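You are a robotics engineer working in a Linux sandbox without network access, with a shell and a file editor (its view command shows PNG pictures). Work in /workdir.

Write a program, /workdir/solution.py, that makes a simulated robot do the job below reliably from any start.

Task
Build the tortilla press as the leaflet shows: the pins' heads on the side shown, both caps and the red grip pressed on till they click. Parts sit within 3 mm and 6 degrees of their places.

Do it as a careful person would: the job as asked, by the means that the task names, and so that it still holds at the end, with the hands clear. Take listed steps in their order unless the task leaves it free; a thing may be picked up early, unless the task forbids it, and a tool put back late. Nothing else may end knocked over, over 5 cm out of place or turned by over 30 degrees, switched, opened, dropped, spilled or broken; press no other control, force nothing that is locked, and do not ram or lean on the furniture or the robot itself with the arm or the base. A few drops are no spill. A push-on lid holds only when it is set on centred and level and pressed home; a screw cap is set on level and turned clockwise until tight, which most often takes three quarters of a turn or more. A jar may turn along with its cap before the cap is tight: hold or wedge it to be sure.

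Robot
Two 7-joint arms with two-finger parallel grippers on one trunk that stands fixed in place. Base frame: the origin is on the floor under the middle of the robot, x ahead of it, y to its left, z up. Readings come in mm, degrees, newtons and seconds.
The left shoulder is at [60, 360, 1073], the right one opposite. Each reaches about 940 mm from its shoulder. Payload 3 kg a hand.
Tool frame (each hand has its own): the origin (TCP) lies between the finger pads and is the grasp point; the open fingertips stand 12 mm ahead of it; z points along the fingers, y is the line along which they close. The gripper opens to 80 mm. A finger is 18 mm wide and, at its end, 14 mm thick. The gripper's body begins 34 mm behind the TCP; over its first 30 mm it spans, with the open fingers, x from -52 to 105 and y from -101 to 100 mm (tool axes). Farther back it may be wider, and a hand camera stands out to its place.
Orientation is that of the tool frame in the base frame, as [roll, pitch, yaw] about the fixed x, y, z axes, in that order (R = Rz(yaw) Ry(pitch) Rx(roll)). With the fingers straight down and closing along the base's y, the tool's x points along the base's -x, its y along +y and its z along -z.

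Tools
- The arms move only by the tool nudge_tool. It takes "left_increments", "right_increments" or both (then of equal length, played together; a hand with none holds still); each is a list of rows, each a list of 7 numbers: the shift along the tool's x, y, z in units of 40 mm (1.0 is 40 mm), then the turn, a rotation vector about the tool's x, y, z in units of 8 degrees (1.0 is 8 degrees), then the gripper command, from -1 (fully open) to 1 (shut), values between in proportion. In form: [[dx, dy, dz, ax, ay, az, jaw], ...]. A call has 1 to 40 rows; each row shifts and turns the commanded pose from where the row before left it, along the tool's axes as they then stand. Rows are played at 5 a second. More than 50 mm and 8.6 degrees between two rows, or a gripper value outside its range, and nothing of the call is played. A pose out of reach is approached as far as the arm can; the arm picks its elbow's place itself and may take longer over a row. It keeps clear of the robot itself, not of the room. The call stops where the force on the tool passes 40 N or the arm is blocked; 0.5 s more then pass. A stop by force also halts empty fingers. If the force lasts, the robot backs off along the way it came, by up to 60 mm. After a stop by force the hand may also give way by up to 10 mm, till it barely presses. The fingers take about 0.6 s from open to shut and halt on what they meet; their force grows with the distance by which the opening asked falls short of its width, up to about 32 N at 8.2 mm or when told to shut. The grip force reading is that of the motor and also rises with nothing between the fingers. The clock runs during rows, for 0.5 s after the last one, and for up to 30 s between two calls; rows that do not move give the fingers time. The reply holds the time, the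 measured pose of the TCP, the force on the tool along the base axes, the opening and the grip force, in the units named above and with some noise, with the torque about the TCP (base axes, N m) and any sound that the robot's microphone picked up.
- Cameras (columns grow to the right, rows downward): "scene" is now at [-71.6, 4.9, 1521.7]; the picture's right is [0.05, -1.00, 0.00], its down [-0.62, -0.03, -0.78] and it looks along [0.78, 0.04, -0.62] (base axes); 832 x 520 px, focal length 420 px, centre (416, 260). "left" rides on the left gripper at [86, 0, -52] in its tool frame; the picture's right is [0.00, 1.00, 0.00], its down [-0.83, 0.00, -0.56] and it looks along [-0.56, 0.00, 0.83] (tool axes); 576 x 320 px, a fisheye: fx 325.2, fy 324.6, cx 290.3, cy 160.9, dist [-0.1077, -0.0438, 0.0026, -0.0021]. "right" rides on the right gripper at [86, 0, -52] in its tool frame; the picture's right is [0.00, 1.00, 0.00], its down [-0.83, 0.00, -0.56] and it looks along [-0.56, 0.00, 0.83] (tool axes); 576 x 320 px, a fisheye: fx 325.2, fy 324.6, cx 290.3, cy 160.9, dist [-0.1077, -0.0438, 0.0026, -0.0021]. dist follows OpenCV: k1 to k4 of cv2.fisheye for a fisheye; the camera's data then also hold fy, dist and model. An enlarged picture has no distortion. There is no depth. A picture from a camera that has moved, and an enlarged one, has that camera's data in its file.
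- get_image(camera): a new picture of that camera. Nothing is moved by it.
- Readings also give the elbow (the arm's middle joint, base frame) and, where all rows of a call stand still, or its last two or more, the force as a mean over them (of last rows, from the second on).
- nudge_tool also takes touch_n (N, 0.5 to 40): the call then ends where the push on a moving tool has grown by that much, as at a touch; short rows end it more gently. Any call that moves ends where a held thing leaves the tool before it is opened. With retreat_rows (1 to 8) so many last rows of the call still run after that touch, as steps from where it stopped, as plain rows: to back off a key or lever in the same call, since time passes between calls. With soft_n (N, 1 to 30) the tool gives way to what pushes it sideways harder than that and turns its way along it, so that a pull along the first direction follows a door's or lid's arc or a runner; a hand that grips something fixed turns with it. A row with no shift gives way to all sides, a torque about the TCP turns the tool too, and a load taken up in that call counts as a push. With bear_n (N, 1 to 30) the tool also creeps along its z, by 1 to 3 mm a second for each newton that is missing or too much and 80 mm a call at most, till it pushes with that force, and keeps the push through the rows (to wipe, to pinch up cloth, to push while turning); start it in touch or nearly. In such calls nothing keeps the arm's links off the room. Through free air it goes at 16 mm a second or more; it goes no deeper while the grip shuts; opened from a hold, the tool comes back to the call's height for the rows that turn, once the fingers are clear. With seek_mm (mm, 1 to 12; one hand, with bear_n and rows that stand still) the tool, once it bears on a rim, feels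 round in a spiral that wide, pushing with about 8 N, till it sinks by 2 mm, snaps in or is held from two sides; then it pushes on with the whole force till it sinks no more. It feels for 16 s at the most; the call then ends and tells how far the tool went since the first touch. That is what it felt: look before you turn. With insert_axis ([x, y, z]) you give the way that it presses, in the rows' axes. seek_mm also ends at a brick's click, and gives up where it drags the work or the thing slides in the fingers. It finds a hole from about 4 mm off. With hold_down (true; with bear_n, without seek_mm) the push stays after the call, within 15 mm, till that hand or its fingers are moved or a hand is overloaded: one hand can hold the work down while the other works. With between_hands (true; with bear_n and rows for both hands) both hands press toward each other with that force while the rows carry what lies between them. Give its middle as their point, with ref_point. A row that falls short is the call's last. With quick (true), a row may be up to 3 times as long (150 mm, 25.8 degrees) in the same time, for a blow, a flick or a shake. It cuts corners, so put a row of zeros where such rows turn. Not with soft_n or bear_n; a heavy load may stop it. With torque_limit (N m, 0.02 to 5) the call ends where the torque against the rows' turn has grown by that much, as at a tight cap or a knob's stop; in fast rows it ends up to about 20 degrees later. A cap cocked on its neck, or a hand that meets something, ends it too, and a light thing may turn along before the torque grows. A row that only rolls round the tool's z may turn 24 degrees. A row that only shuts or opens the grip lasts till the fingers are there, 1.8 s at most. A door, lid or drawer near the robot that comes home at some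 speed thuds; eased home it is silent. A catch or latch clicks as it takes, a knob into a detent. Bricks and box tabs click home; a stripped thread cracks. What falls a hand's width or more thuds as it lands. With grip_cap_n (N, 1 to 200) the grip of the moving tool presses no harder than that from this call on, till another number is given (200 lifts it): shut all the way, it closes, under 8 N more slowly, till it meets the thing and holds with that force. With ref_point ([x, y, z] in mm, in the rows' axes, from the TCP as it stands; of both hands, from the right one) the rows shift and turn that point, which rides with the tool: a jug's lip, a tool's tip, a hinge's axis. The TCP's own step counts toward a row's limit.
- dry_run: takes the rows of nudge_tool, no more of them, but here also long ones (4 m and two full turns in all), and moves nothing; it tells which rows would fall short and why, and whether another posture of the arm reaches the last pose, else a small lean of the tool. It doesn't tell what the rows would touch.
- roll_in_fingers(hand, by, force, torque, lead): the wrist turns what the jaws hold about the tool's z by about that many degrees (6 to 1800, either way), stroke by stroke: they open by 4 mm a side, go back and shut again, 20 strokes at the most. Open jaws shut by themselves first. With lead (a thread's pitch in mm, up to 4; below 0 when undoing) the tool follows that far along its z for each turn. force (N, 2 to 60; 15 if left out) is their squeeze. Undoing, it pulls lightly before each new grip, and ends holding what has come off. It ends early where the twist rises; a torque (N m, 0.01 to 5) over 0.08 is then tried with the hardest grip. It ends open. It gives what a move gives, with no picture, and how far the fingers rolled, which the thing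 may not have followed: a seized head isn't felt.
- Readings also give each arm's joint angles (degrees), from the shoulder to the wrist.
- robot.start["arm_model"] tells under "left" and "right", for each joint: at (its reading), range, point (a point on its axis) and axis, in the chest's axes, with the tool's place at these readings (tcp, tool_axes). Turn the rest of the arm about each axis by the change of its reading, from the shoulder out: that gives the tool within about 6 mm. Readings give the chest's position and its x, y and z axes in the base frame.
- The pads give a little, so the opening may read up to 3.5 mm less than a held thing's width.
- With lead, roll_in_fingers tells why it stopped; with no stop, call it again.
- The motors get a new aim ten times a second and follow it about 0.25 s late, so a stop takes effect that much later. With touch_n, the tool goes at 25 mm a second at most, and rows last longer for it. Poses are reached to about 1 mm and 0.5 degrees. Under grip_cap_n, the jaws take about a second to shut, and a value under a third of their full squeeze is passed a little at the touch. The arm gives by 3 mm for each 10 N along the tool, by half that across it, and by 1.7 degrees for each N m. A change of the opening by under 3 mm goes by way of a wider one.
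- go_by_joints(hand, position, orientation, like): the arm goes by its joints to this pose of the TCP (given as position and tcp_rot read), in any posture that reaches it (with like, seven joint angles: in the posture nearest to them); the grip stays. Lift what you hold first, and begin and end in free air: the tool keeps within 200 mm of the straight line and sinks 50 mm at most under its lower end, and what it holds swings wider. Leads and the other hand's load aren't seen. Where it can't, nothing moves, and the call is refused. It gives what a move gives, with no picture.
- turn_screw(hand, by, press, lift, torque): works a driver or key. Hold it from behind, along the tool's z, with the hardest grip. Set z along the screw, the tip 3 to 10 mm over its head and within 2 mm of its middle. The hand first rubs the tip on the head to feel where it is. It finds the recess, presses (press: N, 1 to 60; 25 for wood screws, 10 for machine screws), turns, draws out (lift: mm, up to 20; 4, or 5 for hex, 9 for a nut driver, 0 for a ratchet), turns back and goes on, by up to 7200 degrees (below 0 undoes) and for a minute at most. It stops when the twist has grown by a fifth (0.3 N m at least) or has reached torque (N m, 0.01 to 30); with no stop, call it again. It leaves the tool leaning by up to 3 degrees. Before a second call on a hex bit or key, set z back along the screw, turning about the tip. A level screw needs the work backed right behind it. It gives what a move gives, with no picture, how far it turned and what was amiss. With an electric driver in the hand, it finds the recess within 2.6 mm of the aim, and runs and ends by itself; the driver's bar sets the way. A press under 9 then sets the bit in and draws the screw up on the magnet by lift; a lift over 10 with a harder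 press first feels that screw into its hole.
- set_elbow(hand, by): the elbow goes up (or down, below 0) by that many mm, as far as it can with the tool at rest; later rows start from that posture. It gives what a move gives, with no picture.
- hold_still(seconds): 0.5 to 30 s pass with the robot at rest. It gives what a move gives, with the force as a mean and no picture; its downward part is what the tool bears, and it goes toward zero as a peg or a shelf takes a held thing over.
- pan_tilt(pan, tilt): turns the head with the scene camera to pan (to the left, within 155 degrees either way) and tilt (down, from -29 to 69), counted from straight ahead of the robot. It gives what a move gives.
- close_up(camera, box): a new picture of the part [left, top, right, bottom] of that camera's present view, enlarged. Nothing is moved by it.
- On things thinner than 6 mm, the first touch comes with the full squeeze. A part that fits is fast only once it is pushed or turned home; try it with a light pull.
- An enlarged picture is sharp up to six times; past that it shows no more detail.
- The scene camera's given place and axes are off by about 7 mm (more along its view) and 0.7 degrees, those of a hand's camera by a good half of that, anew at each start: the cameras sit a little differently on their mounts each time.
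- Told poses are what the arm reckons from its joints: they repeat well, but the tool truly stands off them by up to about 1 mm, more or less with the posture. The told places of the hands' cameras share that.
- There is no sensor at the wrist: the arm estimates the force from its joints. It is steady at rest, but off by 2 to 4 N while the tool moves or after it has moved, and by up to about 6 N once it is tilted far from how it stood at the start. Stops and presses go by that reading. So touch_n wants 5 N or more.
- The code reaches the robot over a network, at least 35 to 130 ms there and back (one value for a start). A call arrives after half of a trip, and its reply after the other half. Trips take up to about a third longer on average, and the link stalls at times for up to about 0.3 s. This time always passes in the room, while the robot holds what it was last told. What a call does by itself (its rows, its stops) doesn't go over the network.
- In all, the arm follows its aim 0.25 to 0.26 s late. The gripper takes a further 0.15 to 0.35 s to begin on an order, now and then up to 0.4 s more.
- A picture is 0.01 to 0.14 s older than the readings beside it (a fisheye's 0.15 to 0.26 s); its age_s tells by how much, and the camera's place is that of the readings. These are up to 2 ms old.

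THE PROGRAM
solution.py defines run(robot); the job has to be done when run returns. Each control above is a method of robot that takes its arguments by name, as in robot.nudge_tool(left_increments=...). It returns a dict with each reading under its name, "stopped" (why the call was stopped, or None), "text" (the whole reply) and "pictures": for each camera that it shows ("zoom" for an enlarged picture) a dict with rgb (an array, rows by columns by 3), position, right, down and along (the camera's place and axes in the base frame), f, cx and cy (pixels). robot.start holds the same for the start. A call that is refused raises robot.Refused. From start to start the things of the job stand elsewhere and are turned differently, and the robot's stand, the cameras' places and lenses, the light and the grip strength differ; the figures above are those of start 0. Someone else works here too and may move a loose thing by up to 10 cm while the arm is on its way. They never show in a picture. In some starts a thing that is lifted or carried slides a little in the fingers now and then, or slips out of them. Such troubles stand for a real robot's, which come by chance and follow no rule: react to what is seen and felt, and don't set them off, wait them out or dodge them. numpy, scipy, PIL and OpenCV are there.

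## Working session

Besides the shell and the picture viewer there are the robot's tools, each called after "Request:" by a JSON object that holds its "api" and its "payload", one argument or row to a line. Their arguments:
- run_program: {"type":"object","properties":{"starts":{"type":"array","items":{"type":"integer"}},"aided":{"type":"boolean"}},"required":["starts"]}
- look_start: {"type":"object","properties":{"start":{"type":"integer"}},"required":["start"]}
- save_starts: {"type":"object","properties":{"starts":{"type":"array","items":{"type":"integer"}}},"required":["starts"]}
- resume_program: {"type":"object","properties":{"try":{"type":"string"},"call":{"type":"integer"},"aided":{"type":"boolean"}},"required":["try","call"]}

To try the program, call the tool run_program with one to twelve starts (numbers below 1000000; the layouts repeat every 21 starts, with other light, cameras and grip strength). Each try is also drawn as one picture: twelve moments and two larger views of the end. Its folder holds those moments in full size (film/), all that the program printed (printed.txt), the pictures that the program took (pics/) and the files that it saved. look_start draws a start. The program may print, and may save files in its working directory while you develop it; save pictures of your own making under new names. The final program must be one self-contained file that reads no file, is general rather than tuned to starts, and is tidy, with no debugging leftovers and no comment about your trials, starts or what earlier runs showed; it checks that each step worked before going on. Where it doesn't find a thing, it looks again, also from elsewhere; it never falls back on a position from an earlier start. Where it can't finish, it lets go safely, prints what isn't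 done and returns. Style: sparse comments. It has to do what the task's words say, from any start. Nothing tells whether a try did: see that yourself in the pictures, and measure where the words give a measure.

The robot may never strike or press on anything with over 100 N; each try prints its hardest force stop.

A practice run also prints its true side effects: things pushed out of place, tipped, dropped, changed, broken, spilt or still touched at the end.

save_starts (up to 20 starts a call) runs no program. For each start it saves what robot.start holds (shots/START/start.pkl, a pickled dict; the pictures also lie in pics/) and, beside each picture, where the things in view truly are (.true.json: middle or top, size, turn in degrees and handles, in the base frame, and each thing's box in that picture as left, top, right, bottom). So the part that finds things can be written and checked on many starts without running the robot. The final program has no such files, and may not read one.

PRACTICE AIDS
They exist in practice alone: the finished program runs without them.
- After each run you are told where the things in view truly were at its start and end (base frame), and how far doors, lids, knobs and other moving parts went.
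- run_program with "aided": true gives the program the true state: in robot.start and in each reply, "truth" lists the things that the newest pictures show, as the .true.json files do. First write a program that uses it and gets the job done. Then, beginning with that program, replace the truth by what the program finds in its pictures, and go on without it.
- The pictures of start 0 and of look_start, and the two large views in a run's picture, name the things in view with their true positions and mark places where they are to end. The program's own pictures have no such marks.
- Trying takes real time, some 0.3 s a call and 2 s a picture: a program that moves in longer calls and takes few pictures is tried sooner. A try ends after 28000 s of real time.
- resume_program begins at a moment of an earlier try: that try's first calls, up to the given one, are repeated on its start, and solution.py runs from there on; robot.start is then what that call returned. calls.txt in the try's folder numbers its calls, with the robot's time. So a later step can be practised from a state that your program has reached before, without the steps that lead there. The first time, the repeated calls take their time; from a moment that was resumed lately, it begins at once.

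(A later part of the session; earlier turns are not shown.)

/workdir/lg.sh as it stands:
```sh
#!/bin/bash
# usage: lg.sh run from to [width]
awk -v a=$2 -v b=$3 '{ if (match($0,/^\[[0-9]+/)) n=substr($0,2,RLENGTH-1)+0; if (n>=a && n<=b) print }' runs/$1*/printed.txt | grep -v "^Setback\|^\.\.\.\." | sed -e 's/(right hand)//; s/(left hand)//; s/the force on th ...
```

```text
...................................................................................................
...................................................................................................
...................................................................................................
...................................................................................................
...................................................................................................
...................................................................................................
...................................................................................................
...................................................................................................
...................................................................................................
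...................................................................................................
...................................................................................................
...................................................................................................

[360 707s] END 8 ['61 the base met something'] cpu 36

start 51: the program ran to its end; ended at 701 s after 343 calls; force stops 1, the hardest at 40 N; side effects: none; picture: runs/029_start51/film.png
truly, at the start (base frame, mm): press base middle [781.0, 39.0, 970.0], turned -175.0 degrees; top plate middle [641.0, 263.0, 940.0], turned 178.0 degrees; pressure block middle [600.0, 415.0, 930.0], turned 62.0 degrees; press lever middle [736.0, -104.0, 926.0], turned 175.0 degrees; pivot pin middle [733.0, -289.0, 930.0], turned 69.0 degrees; pivot pin middle [785.0, -310.0, 930.0], turned 69.0 degrees; lever grip middle [725.0, -195.0, 929.0], turned 156.0 degrees; pin cap middle [619.0, -220.0, 924.0], turned -1.0 degrees; pin cap middle [570.0, -316.0, 924.0], turned -30.0 degrees; pin rest middle [754.0, -312.0, 923.0], turned -111.0 degrees; tortilla press leaflet middle [877.0, 364.0, 1048.0], turned -90.0 degrees
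truly, at the end (base frame, mm): press base middle [645.0, 79.0, 970.0], turned 3.0 degrees; top plate middle [627.0, 78.0, 973.0], turned 3.0 degrees; pressure block middle [699.0, 82.0, 983.0], turned 2.0 degrees; press lever middle [635.0, 79.0, 1009.0], turned 2.0 degrees; pivot pin middle [751.0, 81.0, 1008.0], turned 3.0 degrees; pivot pin middle [537.0, 71.0, 977.0], turned 2.0 degrees; lever grip middle [494.0, 72.0, 1009.0], turned 78.0 degrees; pin cap middle [748.0, 128.0, 1008.0], turned 3.0 degrees; pin cap middle [534.0, 117.0, 977.0], turned 2.0 degrees
truly, parts that move: wrap drawer slides from 0 (shut) to 357 (open) mm: 0 at the start, 0 to 0 on the way, 0 at the end; baking tool drawer slides from 0 (shut) to 357 (open) mm: 0 at the start, 0 to 0 on the way, 0 at the end
d 0.7 degrees from its place.
The low pin is 0.8 mm and 0.6 degrees from its place.
The low cap is 0.5 mm and 0.6 degrees from its place.
The block is 1.4 mm and 1.1 degrees from its place.
The lever is 2.5 mm and 1.0 degrees from its place.
The high pin is 1.8 mm and 0.1 degrees from its place.
The high cap is 0.3 mm and 0.7 degrees from its place.
The grip is 3.3 mm and 0.1 degrees from its place.
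[342 696s] free_hands
The press is built.
...................................................................................................
...................................................................................................
...................................................................................................
...................................................................................................
...................................................................................................
...................................................................................................
...................................................................................................
...................................................................................................
...................................................................................................
...................................................................................................
...................................................................................................
...................................................................................................
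...................................................................................................
...................................................................................................
...................................................................................................
...................................................................................................
...................................................................................................
...................................................................................................
...................................................................................................
...................................................................................................

[343 701s] END 8 ['76 the base met something'] cpu 35

start 52: the program ran to its end; ended at 605 s after 312 calls; force stops 1, the hardest at 40 N; side effects: none; picture: runs/029_start52/film.png
truly, at the start (base frame, mm): press base middle [760.0, 12.0, 970.0], turned -1.0 degrees; top plate middle [642.0, 262.0, 940.0], turned 11.0 degrees; pressure block middle [595.0, 560.0, 930.0], turned 10.0 degrees; press lever middle [738.0, -133.0, 926.0], turned 179.0 degrees; pivot pin middle [734.0, -286.0, 930.0], turned 52.0 degrees; pivot pin middle [778.0, -320.0, 930.0], turned 52.0 degrees; lever grip middle [586.0, -199.0, 929.0], turned -167.0 degrees; pin cap middle [622.0, -255.0, 924.0], turned -34.0 degrees; pin cap middle [561.0, -321.0, 924.0], turned 13.0 degrees; tortilla press leaflet middle [879.0, 360.0, 1048.0], turned -90.0 degrees; pin rest middle [748.0, -314.0, 923.0], turned -128.0 degrees
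truly, at the end (base frame, mm): press base middle [646.0, 54.0, 970.0], turned -1.0 degrees; top plate middle [629.0, 54.0, 973.0], turned -2.0 degrees; pressure block middle [701.0, 52.0, 983.0], turned -1.0 degrees; press lever middle [636.0, 54.0, 1009.0], turned -1.0 degrees; pivot pin middle [752.0, 48.0, 1008.0], turned -1.0 degrees; pivot pin middle [537.0, 53.0, 977.0], turned -1.0 degrees; lever grip middle [494.0, 57.0, 1009.0], turned 68.0 degrees; pin cap middle [753.0, 95.0, 1008.0], turned -2.0 degrees; pin cap middle [538.0, 100.0, 977.0], turned -1.0 degrees
truly, parts that move: wrap drawer slides from 0 (shut) to 357 (open) mm: 0 at the start, 0 to 0 on the way, 0 at the end; baking tool drawer slides from 0 (shut) to 357 (open) mm: 0 at the start, 0 to 0 on the way, 0 at the end
d 0.5 degrees from its place.
The low pin is 0.6 mm and 0.7 degrees from its place.
The low cap is 2.7 mm and 1.0 degrees from its place.
The block is 0.9 mm and 0.2 degrees from its place.
The lever is 1.2 mm and 0.5 degrees from its place.
The high pin is 1.5 mm and 0.2 degrees from its place.
The high cap is 0.4 mm and 0.4 degrees from its place.
The grip is 0.7 mm and 0.7 degrees from its place.
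[311 600s] free_hands
The press is built.
...................................................................................................
...................................................................................................
...................................................................................................
...................................................................................................
...................................................................................................
...................................................................................................
...................................................................................................
...................................................................................................
...................................................................................................
...................................................................................................
...................................................................................................
...................................................................................................
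...................................................................................................
...................................................................................................
...................................................................................................
...................................................................................................
...................................................................................................
...................................................................................................
...................................................................................................
...................................................................................................

[312 605s] END 8 ['45 the base met something'] cpu 30

start 54: the program ran to its end; ended at 740 s after 353 calls; force stops 0; side effects: none; picture: runs/029_start54/film.png
truly, at the start (base frame, mm): press base middle [756.0, 135.0, 970.0], turned -7.0 degrees; top plate middle [650.0, 454.0, 940.0], turned -98.0 degrees; pressure block middle [614.0, 660.0, 930.0], turned 48.0 degrees; press lever middle [740.0, -16.0, 926.0], turned 172.0 degrees; pivot pin middle [855.0, -113.0, 930.0], turned 80.0 degrees; pivot pin middle [910.0, -123.0, 930.0], turned 80.0 degrees; lever grip middle [645.0, -93.0, 929.0], turned -165.0 degrees; pin cap middle [724.0, -218.0, 924.0], turned 32.0 degrees; pin cap middle [679.0, -285.0, 924.0], turned -20.0 degrees; tortilla press leaflet middle [876.0, 466.0, 1048.0], turned -88.0 degrees
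truly, at the end (base frame, mm): press base middle [645.0, 171.0, 970.0], turned -1.0 degrees; top plate middle [628.0, 172.0, 973.0], turned -1.0 degrees; pressure block middle [699.0, 170.0, 983.0], turned -1.0 degrees; press lever middle [635.0, 171.0, 1009.0], turned -3.0 degrees; pivot pin middle [536.0, 169.0, 977.0], turned -1.0 degrees; pivot pin middle [750.0, 167.0, 1008.0], turned 179.0 degrees; lever grip middle [493.0, 172.0, 1009.0], turned -67.0 degrees; pin cap middle [751.0, 213.0, 1008.0], turned -1.0 degrees; pin cap middle [537.0, 215.0, 977.0], turned -1.0 degrees; fridge door middle [351.0, -719.0, 1262.0], turned to 0.0 degrees (shut 0.0, open 112.0)
truly, parts that move: fridge door turns from 0 (shut) to 112 (open) degrees: 0 at the start, 0 to 0 on the way, 0 at the end; wrap drawer slides from 0 (shut) to 357 (open) mm: 0 at the start, 0 to 0 on the way, 0 at the end; baking tool drawer slides from 0 (shut) to 357 (open) mm: 0 at the start, 0 to 0 on the way, 0 at the end
from its place.
The low pin is 0.7 mm and 1.2 degrees from its place.
The low cap is 2.3 mm and 0.5 degrees from its place.
The block is 0.6 mm and 0.8 degrees from its place.
The lever is 1.1 mm and 0.5 degrees from its place.
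The high pin is 1.0 mm and 0.3 degrees from its place.
The high cap is 0.4 mm and 0.5 degrees from its place.
The grip is 0.9 mm and 1.3 degrees from its place.
[352 735s] free_hands
The press is built.
...................................................................................................
...................................................................................................
...................................................................................................
...................................................................................................
...................................................................................................
...................................................................................................
...................................................................................................
...................................................................................................
...................................................................................................
...................................................................................................
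...................................................................................................
...................................................................................................
...................................................................................................
...................................................................................................
...................................................................................................
...................................................................................................
...................................................................................................
...................................................................................................
...................................................................................................
...................................................................................................

[353 740s] END 8 ['228 the pin has slipped out of the hand'] cpu 56

start 55: the program ran to its end; ended at 557 s after 237 calls; force stops 1, the hardest at 40 N; side effects: none; picture: runs/029_start55/film.png
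truly, at the start (base frame, mm): press base middle [822.0, -21.0, 970.0], turned -6.0 degrees; top plate middle [765.0, 238.0, 940.0], turned -96.0 degrees; pressure block middle [740.0, 471.0, 930.0], turned -12.0 degrees; press lever middle [798.0, -172.0, 926.0], turned 177.0 degrees; pivot pin middle [783.0, -331.0, 930.0], turned 104.0 degrees; pivot pin middle [837.0, -318.0, 930.0], turned 104.0 degrees; lever grip middle [690.0, -240.0, 929.0], turned -166.0 degrees; pin cap middle [647.0, -298.0, 924.0], turned -22.0 degrees; pin cap middle [691.0, -409.0, 924.0], turned 10.0 degrees; pin rest middle [813.0, -338.0, 923.0], turned -76.0 degrees
truly, at the end (base frame, mm): press base middle [744.0, 6.0, 970.0], turned -4.0 degrees; top plate middle [728.0, 7.0, 973.0], turned -4.0 degrees; pressure block middle [740.0, 471.0, 930.0], turned -12.0 degrees; press lever middle [798.0, -173.0, 926.0], turned -94.0 degrees; pivot pin middle [783.0, -331.0, 930.0], turned 58.0 degrees; pivot pin middle [636.0, 8.0, 977.0], turned -4.0 degrees; lever grip middle [690.0, -240.0, 929.0], turned -166.0 degrees; pin cap middle [647.0, -298.0, 924.0], turned -22.0 degrees; pin cap middle [706.0, -116.0, 924.0], turned -67.0 degrees
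truly, parts that move: wrap drawer slides from 0 (shut) to 357 (open) mm: 0 at the start, 0 to 0 on the way, 0 at the end; baking tool drawer slides from 0 (shut) to 357 (open) mm: 0 at the start, 0 to 0 on the way, 0 at the end
, lever, high pin, high cap, grip.
...................................................................................................
...................................................................................................
...................................................................................................
...................................................................................................
...................................................................................................
...................................................................................................
...................................................................................................
...................................................................................................
...................................................................................................
...................................................................................................
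...................................................................................................
...................................................................................................
...................................................................................................
...................................................................................................
...................................................................................................
...................................................................................................
...................................................................................................
...................................................................................................
...................................................................................................
...................................................................................................

[237 557s] END 2 ['22 the base met something', '99 there is no way to bring the cap to its plac', '112 there is no way to bring the cap to its plac', '124 there is no way to bring the cap to its plac', '145 there is no place to put the cap down', '176 the cap has slipped out of the hand', '198 the cap has slipped out of the hand', '212 there is no way to slide the base', '224 there is no way to slide the base', '236 there is no way to slide the base'] cpu 270

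start 56: the program ran to its end; ended at 718 s after 372 calls; force stops 0; side effects: none; picture: runs/029_start56/film.png
truly, at the start (base frame, mm): press base middle [775.0, 21.0, 970.0], turned 178.0 degrees; top plate middle [605.0, 257.0, 940.0], turned 99.0 degrees; pressure block middle [669.0, 453.0, 930.0], turned -158.0 degrees; press lever middle [797.0, -135.0, 926.0], turned 179.0 degrees; pivot pin middle [745.0, -284.0, 930.0], turned 52.0 degrees; pivot pin middle [789.0, -318.0, 930.0], turned 52.0 degrees; lever grip middle [572.0, -123.0, 929.0], turned -179.0 degrees; pin cap middle [637.0, -165.0, 924.0], turned 14.0 degrees; pin cap middle [631.0, -339.0, 924.0], turned 37.0 degrees; pin rest middle [758.0, -312.0, 923.0], turned -128.0 degrees; tortilla press leaflet middle [880.0, 375.0, 1048.0], turned -91.0 degrees
truly, at the end (base frame, mm): press base middle [640.0, 92.0, 970.0], turned 3.0 degrees; top plate middle [623.0, 91.0, 973.0], turned 3.0 degrees; pressure block middle [694.0, 94.0, 983.0], turned 3.0 degrees; press lever middle [631.0, 91.0, 1009.0], turned 0.0 degrees; pivot pin middle [746.0, 95.0, 1008.0], turned 3.0 degrees; pivot pin middle [532.0, 82.0, 977.0], turned 3.0 degrees; lever grip middle [489.0, 82.0, 1009.0], turned 81.0 degrees; pin cap middle [529.0, 128.0, 977.0], turned 3.0 degrees; pin cap middle [743.0, 141.0, 1008.0], turned 3.0 degrees
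truly, parts that move: wrap drawer slides from 0 (shut) to 357 (open) mm: 0 at the start, 0 to 0 on the way, 0 at the end; baking tool drawer slides from 0 (shut) to 357 (open) mm: 0 at the start, 0 to 0 on the way, 0 at the end
grees from its place.
The low pin is 0.5 mm and 1.2 degrees from its place.
The low cap is 0.9 mm and 0.5 degrees from its place.
The block is 0.7 mm and 0.8 degrees from its place.
The lever is 1.4 mm and 0.7 degrees from its place.
The high pin is 1.8 mm and 0.2 degrees from its place.
The high cap is 1.2 mm and 0.4 degrees from its place.
The grip is 0.7 mm and 1.9 degrees from its place.
[371 713s] free_hands
The press is built.
...................................................................................................
...................................................................................................
...................................................................................................
...................................................................................................
...................................................................................................
...................................................................................................
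...................................................................................................
...................................................................................................
...................................................................................................
...................................................................................................
...................................................................................................
...................................................................................................
...................................................................................................
...................................................................................................
...................................................................................................
...................................................................................................
...................................................................................................
...................................................................................................
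...................................................................................................
...................................................................................................

[372 718s] END 8 ['195 the block is not where it was'] cpu 36

start 57: the program ran to its end; ended at 635 s after 331 calls; force stops 0; side effects: none; picture: runs/029_start57/film.png
truly, at the start (base frame, mm): press base middle [755.0, 22.0, 970.0], turned 5.0 degrees; top plate middle [644.0, 267.0, 940.0], turned -69.0 degrees; pressure block middle [664.0, 503.0, 930.0], turned -172.0 degrees; press lever middle [759.0, -127.0, 926.0], turned 179.0 degrees; pivot pin middle [720.0, -308.0, 930.0], turned 102.0 degrees; pivot pin middle [774.0, -296.0, 930.0], turned 102.0 degrees; lever grip middle [617.0, -197.0, 929.0], turned 165.0 degrees; pin cap middle [621.0, -260.0, 924.0], turned -35.0 degrees; pin cap middle [573.0, -279.0, 924.0], turned -6.0 degrees; pin rest middle [750.0, -315.0, 923.0], turned -78.0 degrees
truly, at the end (base frame, mm): press base middle [646.0, 61.0, 970.0], turned -2.0 degrees; top plate middle [629.0, 60.0, 973.0], turned -2.0 degrees; pressure block middle [700.0, 58.0, 983.0], turned 178.0 degrees; press lever middle [636.0, 62.0, 1009.0], turned 4.0 degrees; pivot pin middle [751.0, 55.0, 1008.0], turned -2.0 degrees; pivot pin middle [537.0, 61.0, 977.0], turned -1.0 degrees; lever grip middle [494.0, 66.0, 1009.0], turned 76.0 degrees; pin cap middle [538.0, 107.0, 977.0], turned -2.0 degrees; pin cap middle [752.0, 101.0, 1008.0], turned -2.0 degrees
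truly, parts that move: wrap drawer slides from 0 (shut) to 357 (open) mm: 0 at the start, 0 to 0 on the way, 0 at the end; baking tool drawer slides from 0 (shut) to 357 (open) mm: 0 at the start, 0 to 0 on the way, 0 at the end
lt 0
The plate is 2.3 mm and 0.5 degrees from its place.
The low pin is 0.9 mm and 0.8 degrees from its place.
The low cap is 2.2 mm and 0.6 degrees from its place.
The block is 2.2 mm and 1.1 degrees from its place.
The lever is 1.6 mm and 1.1 degrees from its place.
The high pin is 0.8 mm and 0.4 degrees from its place.
The high cap is 3.6 mm and 0.6 degrees from its place.
The grip is 1.1 mm and 0.8 degrees from its place.
[330 629s] free_hands
The press is built.
...................................................................................................
...................................................................................................
...................................................................................................
...................................................................................................
...................................................................................................
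...................................................................................................
...................................................................................................
...................................................................................................
...................................................................................................
...................................................................................................
...................................................................................................
...................................................................................................
...................................................................................................
...................................................................................................
...................................................................................................
...................................................................................................
...................................................................................................
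...................................................................................................
...................................................................................................
...................................................................................................

[331 634s] END 8 [] cpu 33
```

```bash
cd /workdir && ./lg.sh 029_start44 372 475 170 | grep -v "fit refit\|fit sight\|fit best_fit\|measure\|sight right\|sight left" | grep -v "^\[[0-9 s]*\] \(leaflet\|plate\|block\|pin\|rest\|top\|cap\) \| error \(plate\|low\|high\|block\)" | head -120
```

```text
[372 725s] nudge 38 r [ 641.6 12.9 1016.6] F[-1.9 1.7 -1.9] w0.0 stopped in row 7 : the held thing left the tool; the comma
[372 725s] free_hands
[372 725s] SETBACK the grip has slipped out of the hand
[372 725s] let_go right
[375 733s] overview
[379 733s] base [642.5 198.2 915.8] 7 err [ 0.1 -0.6 2. ] yaw 1 tilt 0
[379 733s] lever [ 630.4 197.8 1009.8] 7 err [-0.6 -7.2 0.8] yaw -17 tilt 90
[379 733s] grip [648.1 28.7 929.4] 8 err [-0.9 -1.3 0.4] yaw 0 tilt 90
[379 733s] review
[379 733s] locate base
[380 738s] inspect left base 25 0.7
[381 738s] match base 0.76 [ 0.6 0.2 -0.3] [-0. 0.2 -0.1]
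[383 738s] -> [642.8 198.2 915.4] 6.6 err [ 0.4 -0.7 1.6] yaw 1 tilt 0
[383 738s] error lever True [-1.5 3.1 -0.2] 0.6957918561452029 err [-1.4 -5. 0.1] yaw -18 tilt 90 | base err [ 0.4 -0.7 1.6] yaw 1 tilt 0
[383 738s] STEP grip cpu 74
[383 738s] pick right grip
[385 746s] inspect right grip 14
[386 746s] match grip 0.82 [0.8 1. 0.4] [0.1 0.1 0.1]
[386 746s] match grip 0.68 [0.8 1. 0.5] [0. 0.1 0.1]
[386 746s] -> [648.9 29.7 929.8] 8.2 err [-0.1 -0.3 0.8] yaw 0 tilt 90
[387 748s] inspect right grip 5
[388 748s] match grip 0.76 [-0.1 -0.2 0.1] [ 0. 0.1 -0.1]
[388 748s] -> [648.8 29.5 929.8] 8.1 err [-0.2 -0.5 0.8] yaw 0 tilt 90
[391 753s] nudge 11 t8 r [643.1 28.5 931.7] F[ 1.1 2.3 -0.9] w44.1 
[394 758s] holds grip w 27.4 [-5.7 -0. 1.6] joints [37. 32.4 -4.9 90.4 7.5 55.6 20.4]
[394 758s] press
[394 758s] slide_in right grip -3 -5.5
[398 767s] in base [-43.6 -0.1 -0.1] r[-3. 0.2 0.3] err [-0.1 -0.5 0.7] yaw -0 tilt 90 | base err [ 0.7 -0.3 2. ] yaw 0 tilt 0
[402 773s] nudge 24 t8 r [ 457.3 178.5 1010.7] F[-1.9 1.2 -2.5] w27.4 stopped in row 10 : TOUCH
[407 775s] in base [-43.6 -1.1 0.8] r[-3.3 0.1 0.2] err [ 0.2 -0.3 0.8] yaw -0 tilt 90 | base err [ 0.9 -0.2 2.3] yaw 0 tilt 0
[411 784s] nudge 24 t8 r [ 482.8 178.9 1010.5] F[-1.8 -2.3 0.9] w27.4 
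[412 786s] nudge 10 t7 r [ 484.5 179.5 1010.2] F[-2.6 -4.2 0.2] w27.4 stopped in row 10 : TOUCH
[415 788s] nudge 1 r [ 484.6 180. 1010.3] F[-6.9 -6.7 -0.9] w27.4 
[416 789s] nudge 1 r [ 484.6 180. 1010.4] F[-7.1 -7. -0.8] w27.4 
[417 790s] nudge 1 r [ 484.6 179.9 1010.3] F[-9.5 -6.7 0.3] w27.4 
[418 791s] nudge 1 r [ 485.3 181.7 1010.5] F[-9.1 -5.2 -2.4] w27.4 
[419 791s] nudge 1 r [ 485.3 181.5 1010.5] F[-8.8 -4.5 -2.3] w27.4 
[420 792s] nudge 1 r [ 485.3 181.5 1010.6] F[-11.1 -5.2 -2.2] w27.4 
[421 793s] nudge 1 r [ 485.6 182. 1010.5] F[-13. -5.4 -0.6] w27.4 
[422 794s] nudge 1 r [ 485.9 182.5 1010.3] F[-13. -4.8 -2.1] w27.4 
[423 794s] nudge 1 r [ 486.3 182.6 1010.5] F[-13.8 -3.6 -2. ] w27.4 
[424 795s] nudge 1 r [ 486.4 182.6 1010.5] F[-13.5 -3.6 -2.3] w27.4 
[425 796s] nudge 1 r [ 486.8 183. 1010.5] F[-13.7 -3.9 -2.1] w27.4 
[426 797s] nudge 1 r [ 487.4 183.5 1010.4] F[-14.5 -2.8 -1.6] w27.4 
[427 797s] nudge 1 r [ 488.7 183.6 1010.2] F[-14. -2.5 -0.7] w27.4 
[428 798s] nudge 1 r [ 488.7 183.6 1010.2] F[-13.8 -2.4 -0.6] w27.4 
[429 799s] nudge 1 r [ 489.6 184. 1010.3] F[-13.6 -2.3 -0.8] w27.4 
[430 800s] nudge 1 r [ 489.6 184. 1010.3] F[-14.5 -2.9 -0.7] w27.4 
[431 800s] nudge 1 r [ 490.7 184.2 1010.2] F[-14.1 -2.6 -0.6] w27.4 
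[432 801s] nudge 1 r [ 492.1 184.9 1010.2] F[-14. -2.3 0.2] w27.4 
[433 802s] nudge 1 r [ 492.1 184.4 1010.2] F[-9.6 -1.7 -0.5] w27.4 
[433 802s] SETBACK the grip did not click
[433 802s] free_hands
[434 804s] put_down right
[438 820s] nudge 18 t6 r [604.2 50.9 933.8] F[ 0.8 0.9 -0.3] w27.4 stopped in row 18 : TOUCH
[438 820s] let_go right
[440 824s] let_go right
[443 834s] overview
[447 834s] base [643.3 198.8 916.1] 6 err [-6.1 -4.2 2.3] yaw 1 tilt 0
[447 834s] lever [ 631.2 198.1 1010. ] 7 err [-6.8 -9.9 1. ] yaw -19 tilt 90
[447 834s] grip [597. 50. 929.4] 180 err [-1. -3. 0.4] yaw 0 tilt 90
[447 834s] review
[447 834s] locate base
[448 838s] inspect left base 25 0.7
[449 838s] match base 0.78 [ 7. 3.8 -0.2] [-0.2 0. -1.7]
[451 838s] -> [650. 202.4 915.7] 4.7 err [ 0.5 -0.5 1.9] yaw -0 tilt 0
[451 838s] error lever True [0.4 2.1 0.1] 0.26544247642794033 err [ 0.9 -4.1 0.7] yaw -21 tilt 90 | base err [ 0.5 -0.5 1.9] yaw -0 tilt 0
[451 838s] STEP grip cpu 79
[451 838s] pick right grip
[453 849s] inspect right grip 14
[454 849s] match grip 0.77 [1.2 3.4 0.2] [-0.1 -0. 0.2]
[454 849s] match grip 0.63 [1.2 3.4 0.3] [-0.1 -0. 0.2]
[454 849s] -> [598.2 53.4 929.6] -179.8 err [0.2 0.4 0.6] yaw 0 tilt 90
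[455 851s] inspect right grip 5
[456 851s] match grip 0.74 [-0. 0.2 0.2] [ 0. -0.1 0. ]
[456 851s] -> [598.2 53.6 929.9] -179.8 err [0.2 0.6 0.9] yaw 0 tilt 90
[459 856s] nudge 11 t8 r [603.1 53. 932.7] F[-1.2 -0.4 -0.1] w44.1 
[462 862s] holds grip w 27.7 [-5. 0. 3.] joints [ 17.3 30.6 22.5 96.1 -9.8 53.3 -137.6]
[462 862s] press
[462 862s] slide_in right grip -3 -5.5
[467 874s] in base [-44.7 -0.7 -4.6] r[0.9 1. 0.3] err [-0.4 0.5 1.5] yaw 1 tilt 89 | base err [ 0.9 -0.1 2.3] yaw -0 tilt 0
[471 876s] in base [-36.1 2.2 -0.7] r[ 0.8 0.2 -0.1] err [-0.1 -0.3 1. ] yaw 1 tilt 90 | base err [ 0.9 -0.3 2.8] yaw -0 tilt 0
[475 882s] nudge 24 t8 r [ 464.6 189.2 1016.1] F[ 0. -1.7 -1.2] w27.0 stopped in row 10 : TOUCH
```

```bash
cd /workdir && ./lg.sh 029_start44 195 372 170 | grep "STEP\|error lever\|SETBACK\|butt\|straighten\|lever \[\|error block\|in base\|nudge.* t[0-9]" | head -70; python3 vf.py 029_start44 381 396 397 
```

```text
[195 361s] in base [-0.6 0.4 26.5] r[ -0.7 -0.3 179.9] err [-1.8 -0.7 0.7] yaw 1 tilt 0 | base err [-1.1 -0.7 1.6] yaw -0 tilt 0
[199 363s] in base [-0.1 -1.6 20.4] r[ 0.7 -0.1 179.6] err [-0.7 0.4 1. ] yaw 1 tilt 0 | base err [-0.5 -0.8 1.9] yaw -0 tilt 0
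[200 367s] nudge 17 t8 l [694.7 123.4 986.7] F[ 0.7 -0.8 0.5] w55.5 
[200 367s] straighten left block
[201 369s] nudge 6 t7 l [694.9 124.1 986.5] F[ 0.1 -4.5 1.3] w55.5 
[204 374s] error block True [ 0.3 -1.4 0.1] 0.5843292342944634 err [-0.6 -0.1 1.1] yaw 0 tilt 0 | base err [-0.8 -0.6 2.6] yaw 0 tilt 0
[204 374s] STEP lever cpu 26
[216 397s] nudge 11 t8 r [722.5 -70.9 928.6] F[-0.6 -0.1 -0.6] w47.9 
[223 408s] fit best_fit lever [223, 221, 222] 0.87 moved [-0. -0. -0.2] [ 0. -0. -0.2]
[223 408s] fit best_fit lever [223, 221, 222] 0.87 moved [-0. -0. 1.1] [ 0. -0. -0.1]
[223 408s] fit best_fit lever [223, 221, 222] 0.79 moved [ 0. -0.1 -2.9] [-0. -4.3 -0.1]
[223 408s] in base [-2.8 -0.3 42.4] r[ 0.3 -0.1 -0.1] err [-0. 0.6 0.4] yaw -7 tilt 90 | base err [ 0.3 -0.3 2.2] yaw 0 tilt 0
[227 418s] nudge 26 t8 r [ 624.1 123.2 1011.5] F[ 0. 0.7 -0.1] w31.9 
[227 418s] butt_lever right
[228 421s] nudge 16 t6 r [ 626.8 123.6 1011.6] F[-1. 1. -2.1] w31.9 stopped in row 12 : TOUCH
[232 427s] fit refit lever [232] 0.79 moved [-0.5 -0. -0. ] [ 0.1 0.2 -0. ]
[232 427s] error lever True [-0.8 0.6 0.6] 0.4537457289497215 err [ 0.2 -0.1 1. ] yaw -4 tilt 90 | base err [ 0.6 -0.3 1.6] yaw 0 tilt 0
[232 427s] STEP high pin cpu 27
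[242 464s] nudge 11 t8 r [ 894.3 -126.7 938.3] F[-1.5 0.4 -1. ] w19.4 
[248 478s] nudge 17 t6 r [ 632.2 -248.9 934.2] F[1.1 1.5 0.9] w7.2 
[257 492s] nudge 11 t8 r [ 555. -244.5 929.2] F[0.1 1. 0. ] w33.1 
[263 503s] in base [-93.5 -1.4 -0.9] r[-8.2 0.2 -0.8] err [0. 1.2 0.6] yaw -1 tilt 90 | base err [-0.2 0.9 2.1] yaw 0 tilt 0
[265 513s] nudge 40 t8 r [ 747.8 55.3 1012.8] F[ 1.1 -0.3 -3. ] w20.9 
[266 517s] nudge 16 t8 r [ 747.2 78. 1013.4] F[ 0. 0.1 -3.2] w20.9 
[269 521s] STEP high cap cpu 50
[277 534s] nudge 11 t8 r [ 684.7 -239.1 929.6] F[0.1 0.3 1.3] w37.6 
[283 548s] nudge 18 t6 r [597.1 -22.1 929.8] F[-0.1 -0.1 2.9] w20.9 
[294 568s] nudge 11 t8 l [595.6 -21.3 927.9] F[ 2.4 0.1 -0.6] w38.4 
[303 593s] nudge 15 t8 r [ 747.1 48.5 1015.4] F[0.3 0.5 0.7] w0.0 
[304 599s] nudge 27 t6 r [ 746.6 62.5 1014.9] F[ 3.3 -0.7 -0.2] w0.0 stopped in row 25 : TOUCH
[308 600s] in base [-24.4 -0.9 1. ] r[ 8.5 0. -0.5] err [0. 0.1 0.9] yaw -3 tilt 89 | base err [0.3 2.1 1.4] yaw 0 tilt 0
[310 605s] nudge 12 t8 l [ 744.3 179.3 1011.3] F[-0.6 -2. -1.9] w20.5 
[311 607s] nudge 10 t7 l [ 744.6 176.1 1011.4] F[-0.5 -2.1 -0.9] w20.5 
[321 622s] STEP grip cpu 53
[329 639s] nudge 11 t8 r [ 705. -133.8 931.7] F[-0.8 2.4 -2.2] w43.7 
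[333 650s] SETBACK the right hand did not get to its place (stopped in row 25 : the held thing left the tool; the commanded pose is now the measured one)
[333 650s] SETBACK the grip has slipped out of the hand
[338 654s] lever [ 629.1 123. 1010.2] 2 err [-0.9 -1. 1.2] yaw -3 tilt 90
[342 658s] error block True [-0.2 -1. 0.4] 0.5561194936498686 err [0.3 0.4 1.1] yaw 1 tilt 0 | base err [ 0.7 -0.5 1.9] yaw 0 tilt 0
[342 658s] fit refit lever [340] 0.91 moved [0.2 0.3 0.6] [-0.3 0.3 -0. ]
[342 658s] error lever True [-0.5 0.9 0.6] 0.44685692986286735 err [0.2 0.1 1.2] yaw -3 tilt 90 | base err [ 0.7 -0.5 1.9] yaw 0 tilt 0
[342 658s] STEP grip cpu 55
[349 685s] nudge 12 t8 l [ 680.9 124.9 1012.3] F[ 1. -0.7 -0.7] w80.2 
[368 718s] nudge 11 t8 r [641.1 12.8 931.7] F[ 2.1 1.5 -0.8] w43.7 
[372 725s] SETBACK the right hand did not get to its place (stopped in row 7 : the held thing left the tool; the commanded pose is now the measured one)
[372 725s] SETBACK the grip has slipped out of the hand
```

View /workdir/pics/a.png

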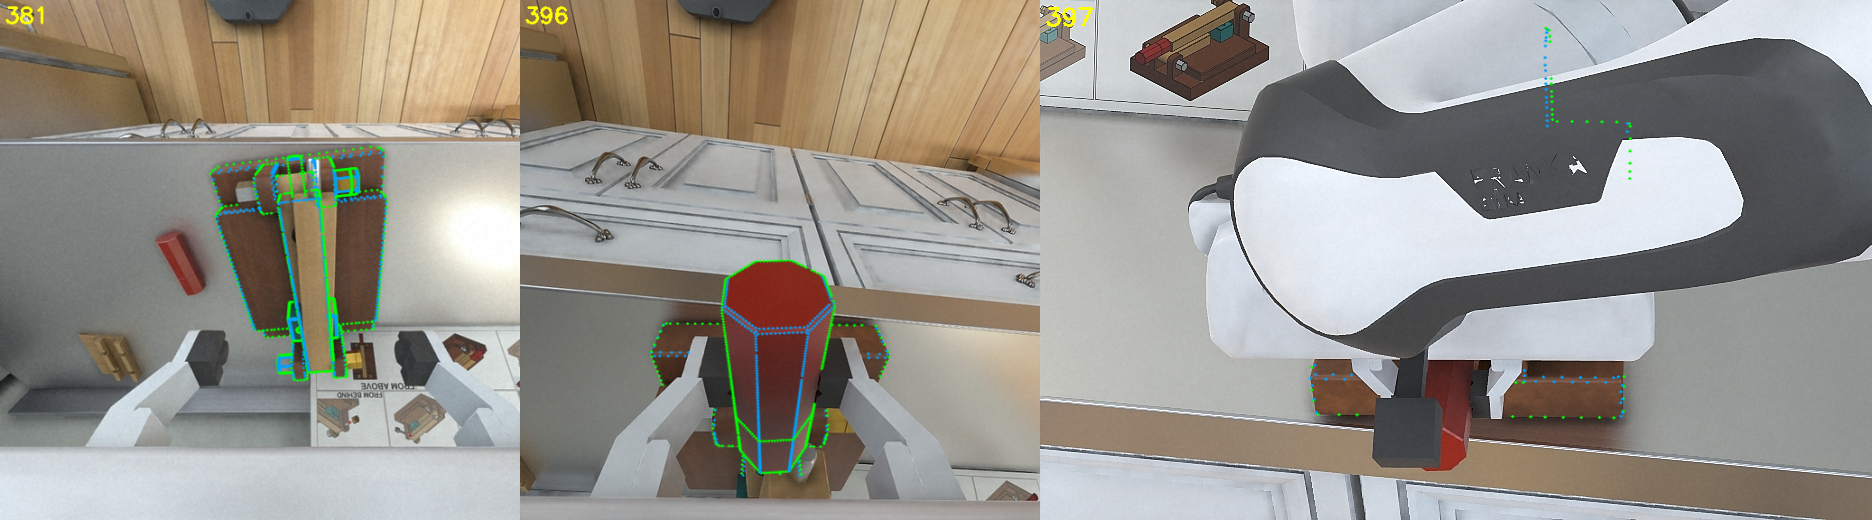

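```bash
cd /workdir && ./lg.sh 029_start48 540 1260 150 | grep "STEP\|error lever\|SETBACK\|slide_base\|make_room\|draw_out\|error grip" | head -50; echo; ./lg.sh 029_start55 12 237 150 | grep "STEP\|SETBACK\|slide_base\|make_room\|draw_out\|pick\|holds\|put_down\| -> \|cap \[\|base \[\|top " | head -90
```

```text
[545 1014s] error lever True [-1.5 -1.9 -0. ] 0.5054574422389316 err [0.3 2.3 1.1] yaw 13 tilt 90 | base err [ 0.9 -0.1 2.5] yaw -0 tilt 0
[545 1014s] STEP high cap cpu 62
[598 1137s] STEP grip cpu 66
[694 1240s] SETBACK the grip does not go in
[711 1271s] error lever True [-1.9 -2.3 0.8] 1.146172032068867 err [-1.8 0.3 1.9] yaw 3 tilt 90 | base err [1.2 0.4 2.5] yaw -0 tilt 0
[711 1271s] STEP grip cpu 74
[713 1280s] make_room grip
[713 1280s] slide_base -6.661338147750939e-15 -61.752467929767306
[810 1456s] SETBACK the right hand did not get to its place (stopped in row 20 : the held thing left the tool; the commanded pose is now the measured 
[810 1456s] SETBACK the grip has slipped out of the hand
[819 1464s] error lever False [-0.4 -0.7 0. ] 0.004403157922924805 err [1.2 7.4 1.2] yaw 35 tilt 90 | base err [0.4 0.2 2.4] yaw 0 tilt 0
[819 1464s] STEP grip cpu 94
[822 1478s] make_room grip
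[822 1478s] slide_base 1.7763568394002505e-15 -118.84142565239237
[1000 1728s] SETBACK the grip does not go in
[1017 1758s] error lever False [ 0. -5.6 0.4] 2.9610790840311565 err [0.7 0.6 0.9] yaw 23 tilt 90 | base err [ 0.5 -0. 1.8] yaw -1 tilt 0
[1017 1758s] STEP grip cpu 123
[1103 1850s] SETBACK the grip does not go in
[1120 1880s] error lever False [-0. -4.3 0.3] 2.6673362085291514 err [-0.2 1. 1.1] yaw 19 tilt 90 | base err [0.3 0. 2. ] yaw -1 tilt 0
[1120 1880s] STEP grip cpu 130
[1207 1972s] SETBACK the grip does not go in
[1224 2002s] error lever True [ 0.6 -2.4 0.2] 1.723734740287504 err [0.8 0.9 1. ] yaw 11 tilt 90 | base err [0.2 0.2 2. ] yaw -1 tilt 0
[1224 2002s] STEP grip cpu 138
[1255 2051s] error grip True [-0.1 0.4 0.1] 0.048030058462166784 err [0.4 1. 1.2] yaw 20 tilt 90 | base err [ 0.5 -0.1 2.5] yaw -1 tilt 0
[1259 2054s] error lever True [0.7 0.4 0.5] 1.5030503482417001 err [0.3 0.3 1.6] yaw 2 tilt 90 | base err [ 0.1 -0.2 2.3] yaw -1 tilt 0
[1259 2054s] error grip True [0.6 0.8 0.3] 1.128608500193258 err [0.7 1.2 0.8] yaw 20 tilt 90 | base err [ 0.1 -0.2 2.3] yaw -1 tilt 0

[12 12s] -> [822.2 -21.6 914.4] -6.2 err [ 0.2 -0.5 0.6] yaw -0 tilt 0
[12 12s] top 914.4 front 602.0 right -512.0
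[12 12s] base [822.2 -21.6 914.4] -6 err [ 0.2 -0.5 0.6] yaw -0 tilt 0
[12 12s] cap [ 691.4 -410.5 923.9] -79 err [ 0.4 -1.5 -0.1] yaw 1 tilt 90
[12 12s] cap [ 647.4 -299.3 923.9] -112 err [ 0.4 -1.3 -0.1] yaw 0 tilt 90
[12 12s] STEP plate cpu 8
[12 12s] slide_base -4.440892098500626e-15 -21.630421721121888
[15 20s] -> [822.3 -21.3 915.3] -6.1 err [ 0.2 -0.4 1.5] yaw -0 tilt 0
[22 36s] SETBACK the base met something
[29 43s] top 914.4 front 602.0 right -512.0
[29 43s] base [774.1 -22.5 915.3] -3 err [-1. 0.5 1.5] yaw 0 tilt 0
[29 43s] cap [ 691.4 -410.5 923.9] -79 err [ 0.4 -1.5 -0.1] yaw 1 tilt 90
[29 43s] cap [ 647.4 -299.3 923.9] -112 err [ 0.4 -1.3 -0.1] yaw 0 tilt 90
[33 48s] -> [775.9 -23.4 914.7] -2.9 err [ 0.8 -0.3 0.9] yaw 0 tilt 0
[33 48s] STEP plate cpu 10
[33 48s] pick left plate
[37 59s] -> [764.4 239.1 915.7] -96.0 err [-0.6 1.1 0.7] yaw -0 tilt 0
[40 62s] -> [764.9 238.6 915.4] -96.1 err [-0.1 0.6 0.4] yaw -0 tilt 0
[46 74s] holds plate w 32.0 [13.3 -0.1 31.9] joints [ 23.5 37. -20.9 82.2 26.8 65.2 -101.6]
[49 81s] fit sight base [49] 0.78 moved [-0. 0.2 0. ] [-0. 0.1 0. ]
[50 81s] in base [ 0.6 0.4 94.7] r[-0.3 -0.1 -0.1] err [-0.4 0.2 0.1] yaw -0 tilt 0 | base err [ 0.8 -0.3 0.9] yaw 0 tilt 0
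[57 103s] fit refit base [57] 0.78 moved [-0.8 0.3 0.8] [ 0. 0.1 -0.2]
[57 103s] STEP low pin cpu 12
[57 103s] slide_base 0 19.990856920036833
[60 106s] -> [775.6 -23.8 916.2] -3.1 err [ 0.4 -0.7 2.4] yaw -0 tilt 0
[71 126s] -> [744.2 5.7 915.1] -4.3 err [ 0.2 -0. 1.3] yaw -0 tilt 0
[71 126s] pick right pin
[75 138s] -> [ 837.2 -318.3 929.8] 104.0 err [ 0.3 -0.7 -0.2] yaw -0 tilt 90
[77 140s] -> [ 837.2 -317.8 929.9] 103.9 err [ 0.3 -0.2 -0.1] yaw -0 tilt 90
[84 152s] holds pin w 20.6 [41.3 0.1 -4.3] joints [ 0.7 52.3 3.6 56.5 -15.5 69.6 84.1]
[87 167s] fit refit base [87] 0.83 moved [-0.2 0.4 -0. ] [0. 0. 0.2]
[88 167s] fit sight base [88] 0.81 moved [-0.5 0.1 0. ] [0. 0. 0.1]
[89 167s] in base [-90.6 0.9 0.5] r[-32.1 0.3 0. ] err [-0.2 -0.2 -0.2] yaw 1 tilt 91 | base err [0.1 0.4 1.3] yaw -0 tilt 0
[96 187s] fit refit base [96] 0.86 moved [ 0.2 -0.5 0.1] [ 0.1 -0.1 -0. ]
[96 187s] STEP low cap cpu 14
[99 201s] -> [ 692.3 -408.4 924. ] -78.8 err [1.3 0.6 0. ] yaw 1 tilt 90
[99 201s] make_room cap
[99 201s] draw_out
[99 201s] draw_out
[99 201s] SETBACK there is no way to bring the cap to its place
[105 236s] top 914.4 front 602.0 right -512.0
[105 236s] base [744.2 5.6 915.1] -4 err [ 0.2 -0.2 1.3] yaw -0 tilt 0
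[105 236s] cap [ 692.3 -408.4 924. ] -79 err [1.3 0.6 0. ] yaw 1 tilt 90
[105 236s] cap [ 647.4 -299.3 923.9] -112 err [ 0.4 -1.3 -0.1] yaw 0 tilt 90
[109 242s] -> [744.3 5.7 914.9] -4.3 err [ 0.4 -0.1 1.1] yaw -0 tilt 0
[109 242s] STEP low cap cpu 83
[112 255s] -> [ 692.3 -408.6 923.9] -79.0 err [ 1.3 0.4 -0.1] yaw 1 tilt 90
[112 255s] make_room cap
[112 255s] draw_out
[112 255s] draw_out
[112 255s] SETBACK there is no way to bring the cap to its place
[117 288s] top 914.4 front 602.0 right -512.0
[117 288s] base [744.3 5.7 914.9] -4 err [ 0.4 -0.1 1.1] yaw -0 tilt 0
[117 288s] cap [ 692.3 -408.6 923.9] -79 err [ 1.3 0.4 -0.1] yaw 1 tilt 90
[117 288s] cap [ 647.4 -299.3 923.9] -112 err [ 0.4 -1.3 -0.1] yaw 0 tilt 90
[121 294s] -> [744. 5.9 915.1] -4.4 err [ 0.1 -0.1 1.3] yaw -0 tilt 0
[121 294s] STEP low cap cpu 153
[124 308s] -> [ 692.4 -408.8 923.9] -78.7 err [ 1.4 0.2 -0.1] yaw 1 tilt 90
[124 308s] make_room cap
[124 308s] draw_out
[124 308s] draw_out
[124 308s] SETBACK there is no way to bring the cap to its place
[129 341s] top 914.4 front 602.0 right -512.0
[129 341s] base [744. 5.9 915.1] -4 err [ 0.1 -0.1 1.3] yaw -0 tilt 0
[129 341s] cap [ 692.4 -408.8 923.9] -79 err [ 1.4 0.2 -0.1] yaw 1 tilt 90
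[129 341s] cap [ 647.4 -299.3 923.9] -112 err [ 0.4 -1.3 -0.1] yaw 0 tilt 90
[133 346s] -> [744. 5.6 915.1] -4.3 err [ 0.2 -0.3 1.3] yaw -0 tilt 0
[133 346s] STEP low cap cpu 228
[133 346s] pick right cap
[136 357s] -> [ 691.4 -409.1 925.1] -79.1 err [ 0.4 -0.1 1.1] yaw 1 tilt 90
[138 360s] -> [ 691.1 -408.7 924.9] -79.1 err [0.1 0.3 0.9] yaw 1 tilt 90
[144 371s] holds cap w 20.8 [-3.6 0. 4.3] joints [-10.1 21. 8.9 109.5 -19.5 48.5 90.5]
[144 371s] put_down right
[145 371s] fit best_fit cap [145] 0.99 moved [ 0.2 -0.1 0.2] [ 0.1 -0.2 0.7]
[145 371s] fit best_fit cap [145] 0.73 moved [-0.1 -0.2 0.7] [-0.2 1. 0. ]
[145 371s] fit best_fit cap [145] 0.75 moved [ 1.2 0. -0.9] [-0.3 0.7 -0. ]
[145 371s] SETBACK there is no place to put the cap down
[146 373s] put_down right
[147 373s] fit best_fit cap [147] 0.97 moved [ 0. 0. -0.] [ 0. -0. 0.1]
[147 373s] fit best_fit cap [147] 0.75 moved [-0.3 -0.3 0.6] [-0.3 1.2 0. ]
[147 373s] fit best_fit cap [147] 0.82 moved [ 1.7 -0.1 -1. ] [-0.3 0.1 -0.4]
[159 396s] top 914.4 front 602.0 right -512.0
[159 396s] base [744. 5.6 915.1] -4 err [ 0.2 -0.3 1.3] yaw -0 tilt 0
[159 396s] cap [ 697. -400. 923.9] 0 err [-1. 0. -0.1] yaw 1 tilt 90
[159 396s] cap [ 647.4 -299.3 923.9] -112 err [ 0.4 -1.3 -0.1] yaw 0 tilt 90
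[163 402s] -> [744.3 5.4 914.9] -4.4 err [ 0.4 -0.4 1.1] yaw -0 tilt 0
[163 402s] STEP low cap cpu 233
[163 402s] pick right cap
[166 413s] -> [ 697.8 -400.2 924.7] 0.2 err [-0.2 -0.2 0.7] yaw 1 tilt 90
[168 415s] -> [ 697.4 -400.2 924.8] 0.3 err [-0.6 -0.2 0.8] yaw 1 tilt 90
```

```bash
cd /workdir; ls; wc -l src/*.py; cat dev.cfg; cat build.py
```

```text
a1.py
a2.py
a3.py
build.py
cache
cal.py
ck.py
d1.py
dbg.py
dev.cfg
dev.py
e1.py
e2.py
e3.py
ed.py
fake.py
fk.sh
h1.py
ik1.py
ik2.py
ik3.py
k1.py
lg.sh
lib0.py
m1.pkl
m1.py
m2.pkl
m2.py
m3.pkl
m3.py
meas.py
mont.py
pics
prof.py
runs
shots
sol_keep.py
solution.py
src
src_v1
src_v2
src_v3
src_v4
src_v5
start0
sv.py
t1.py
t2.py
t3.py
t4.py
tile.py
vf.py
w1.py
   298 src/a_shapes.py
   206 src/b_vision.py
   183 src/c_room.py
   273 src/d_arm.py
   411 src/e_plan.py
   603 src/f_job.py
  1974 total


import glob,sys
s=''.join(open(f).read() for f in sorted(glob.glob('/workdir/src/[a-h]_*.py')))
for extra in sys.argv[1:]: s+='\n\n'+open(extra).read()
open('/workdir/solution.py','w').write(s)
compile(s,'solution.py','exec')
```

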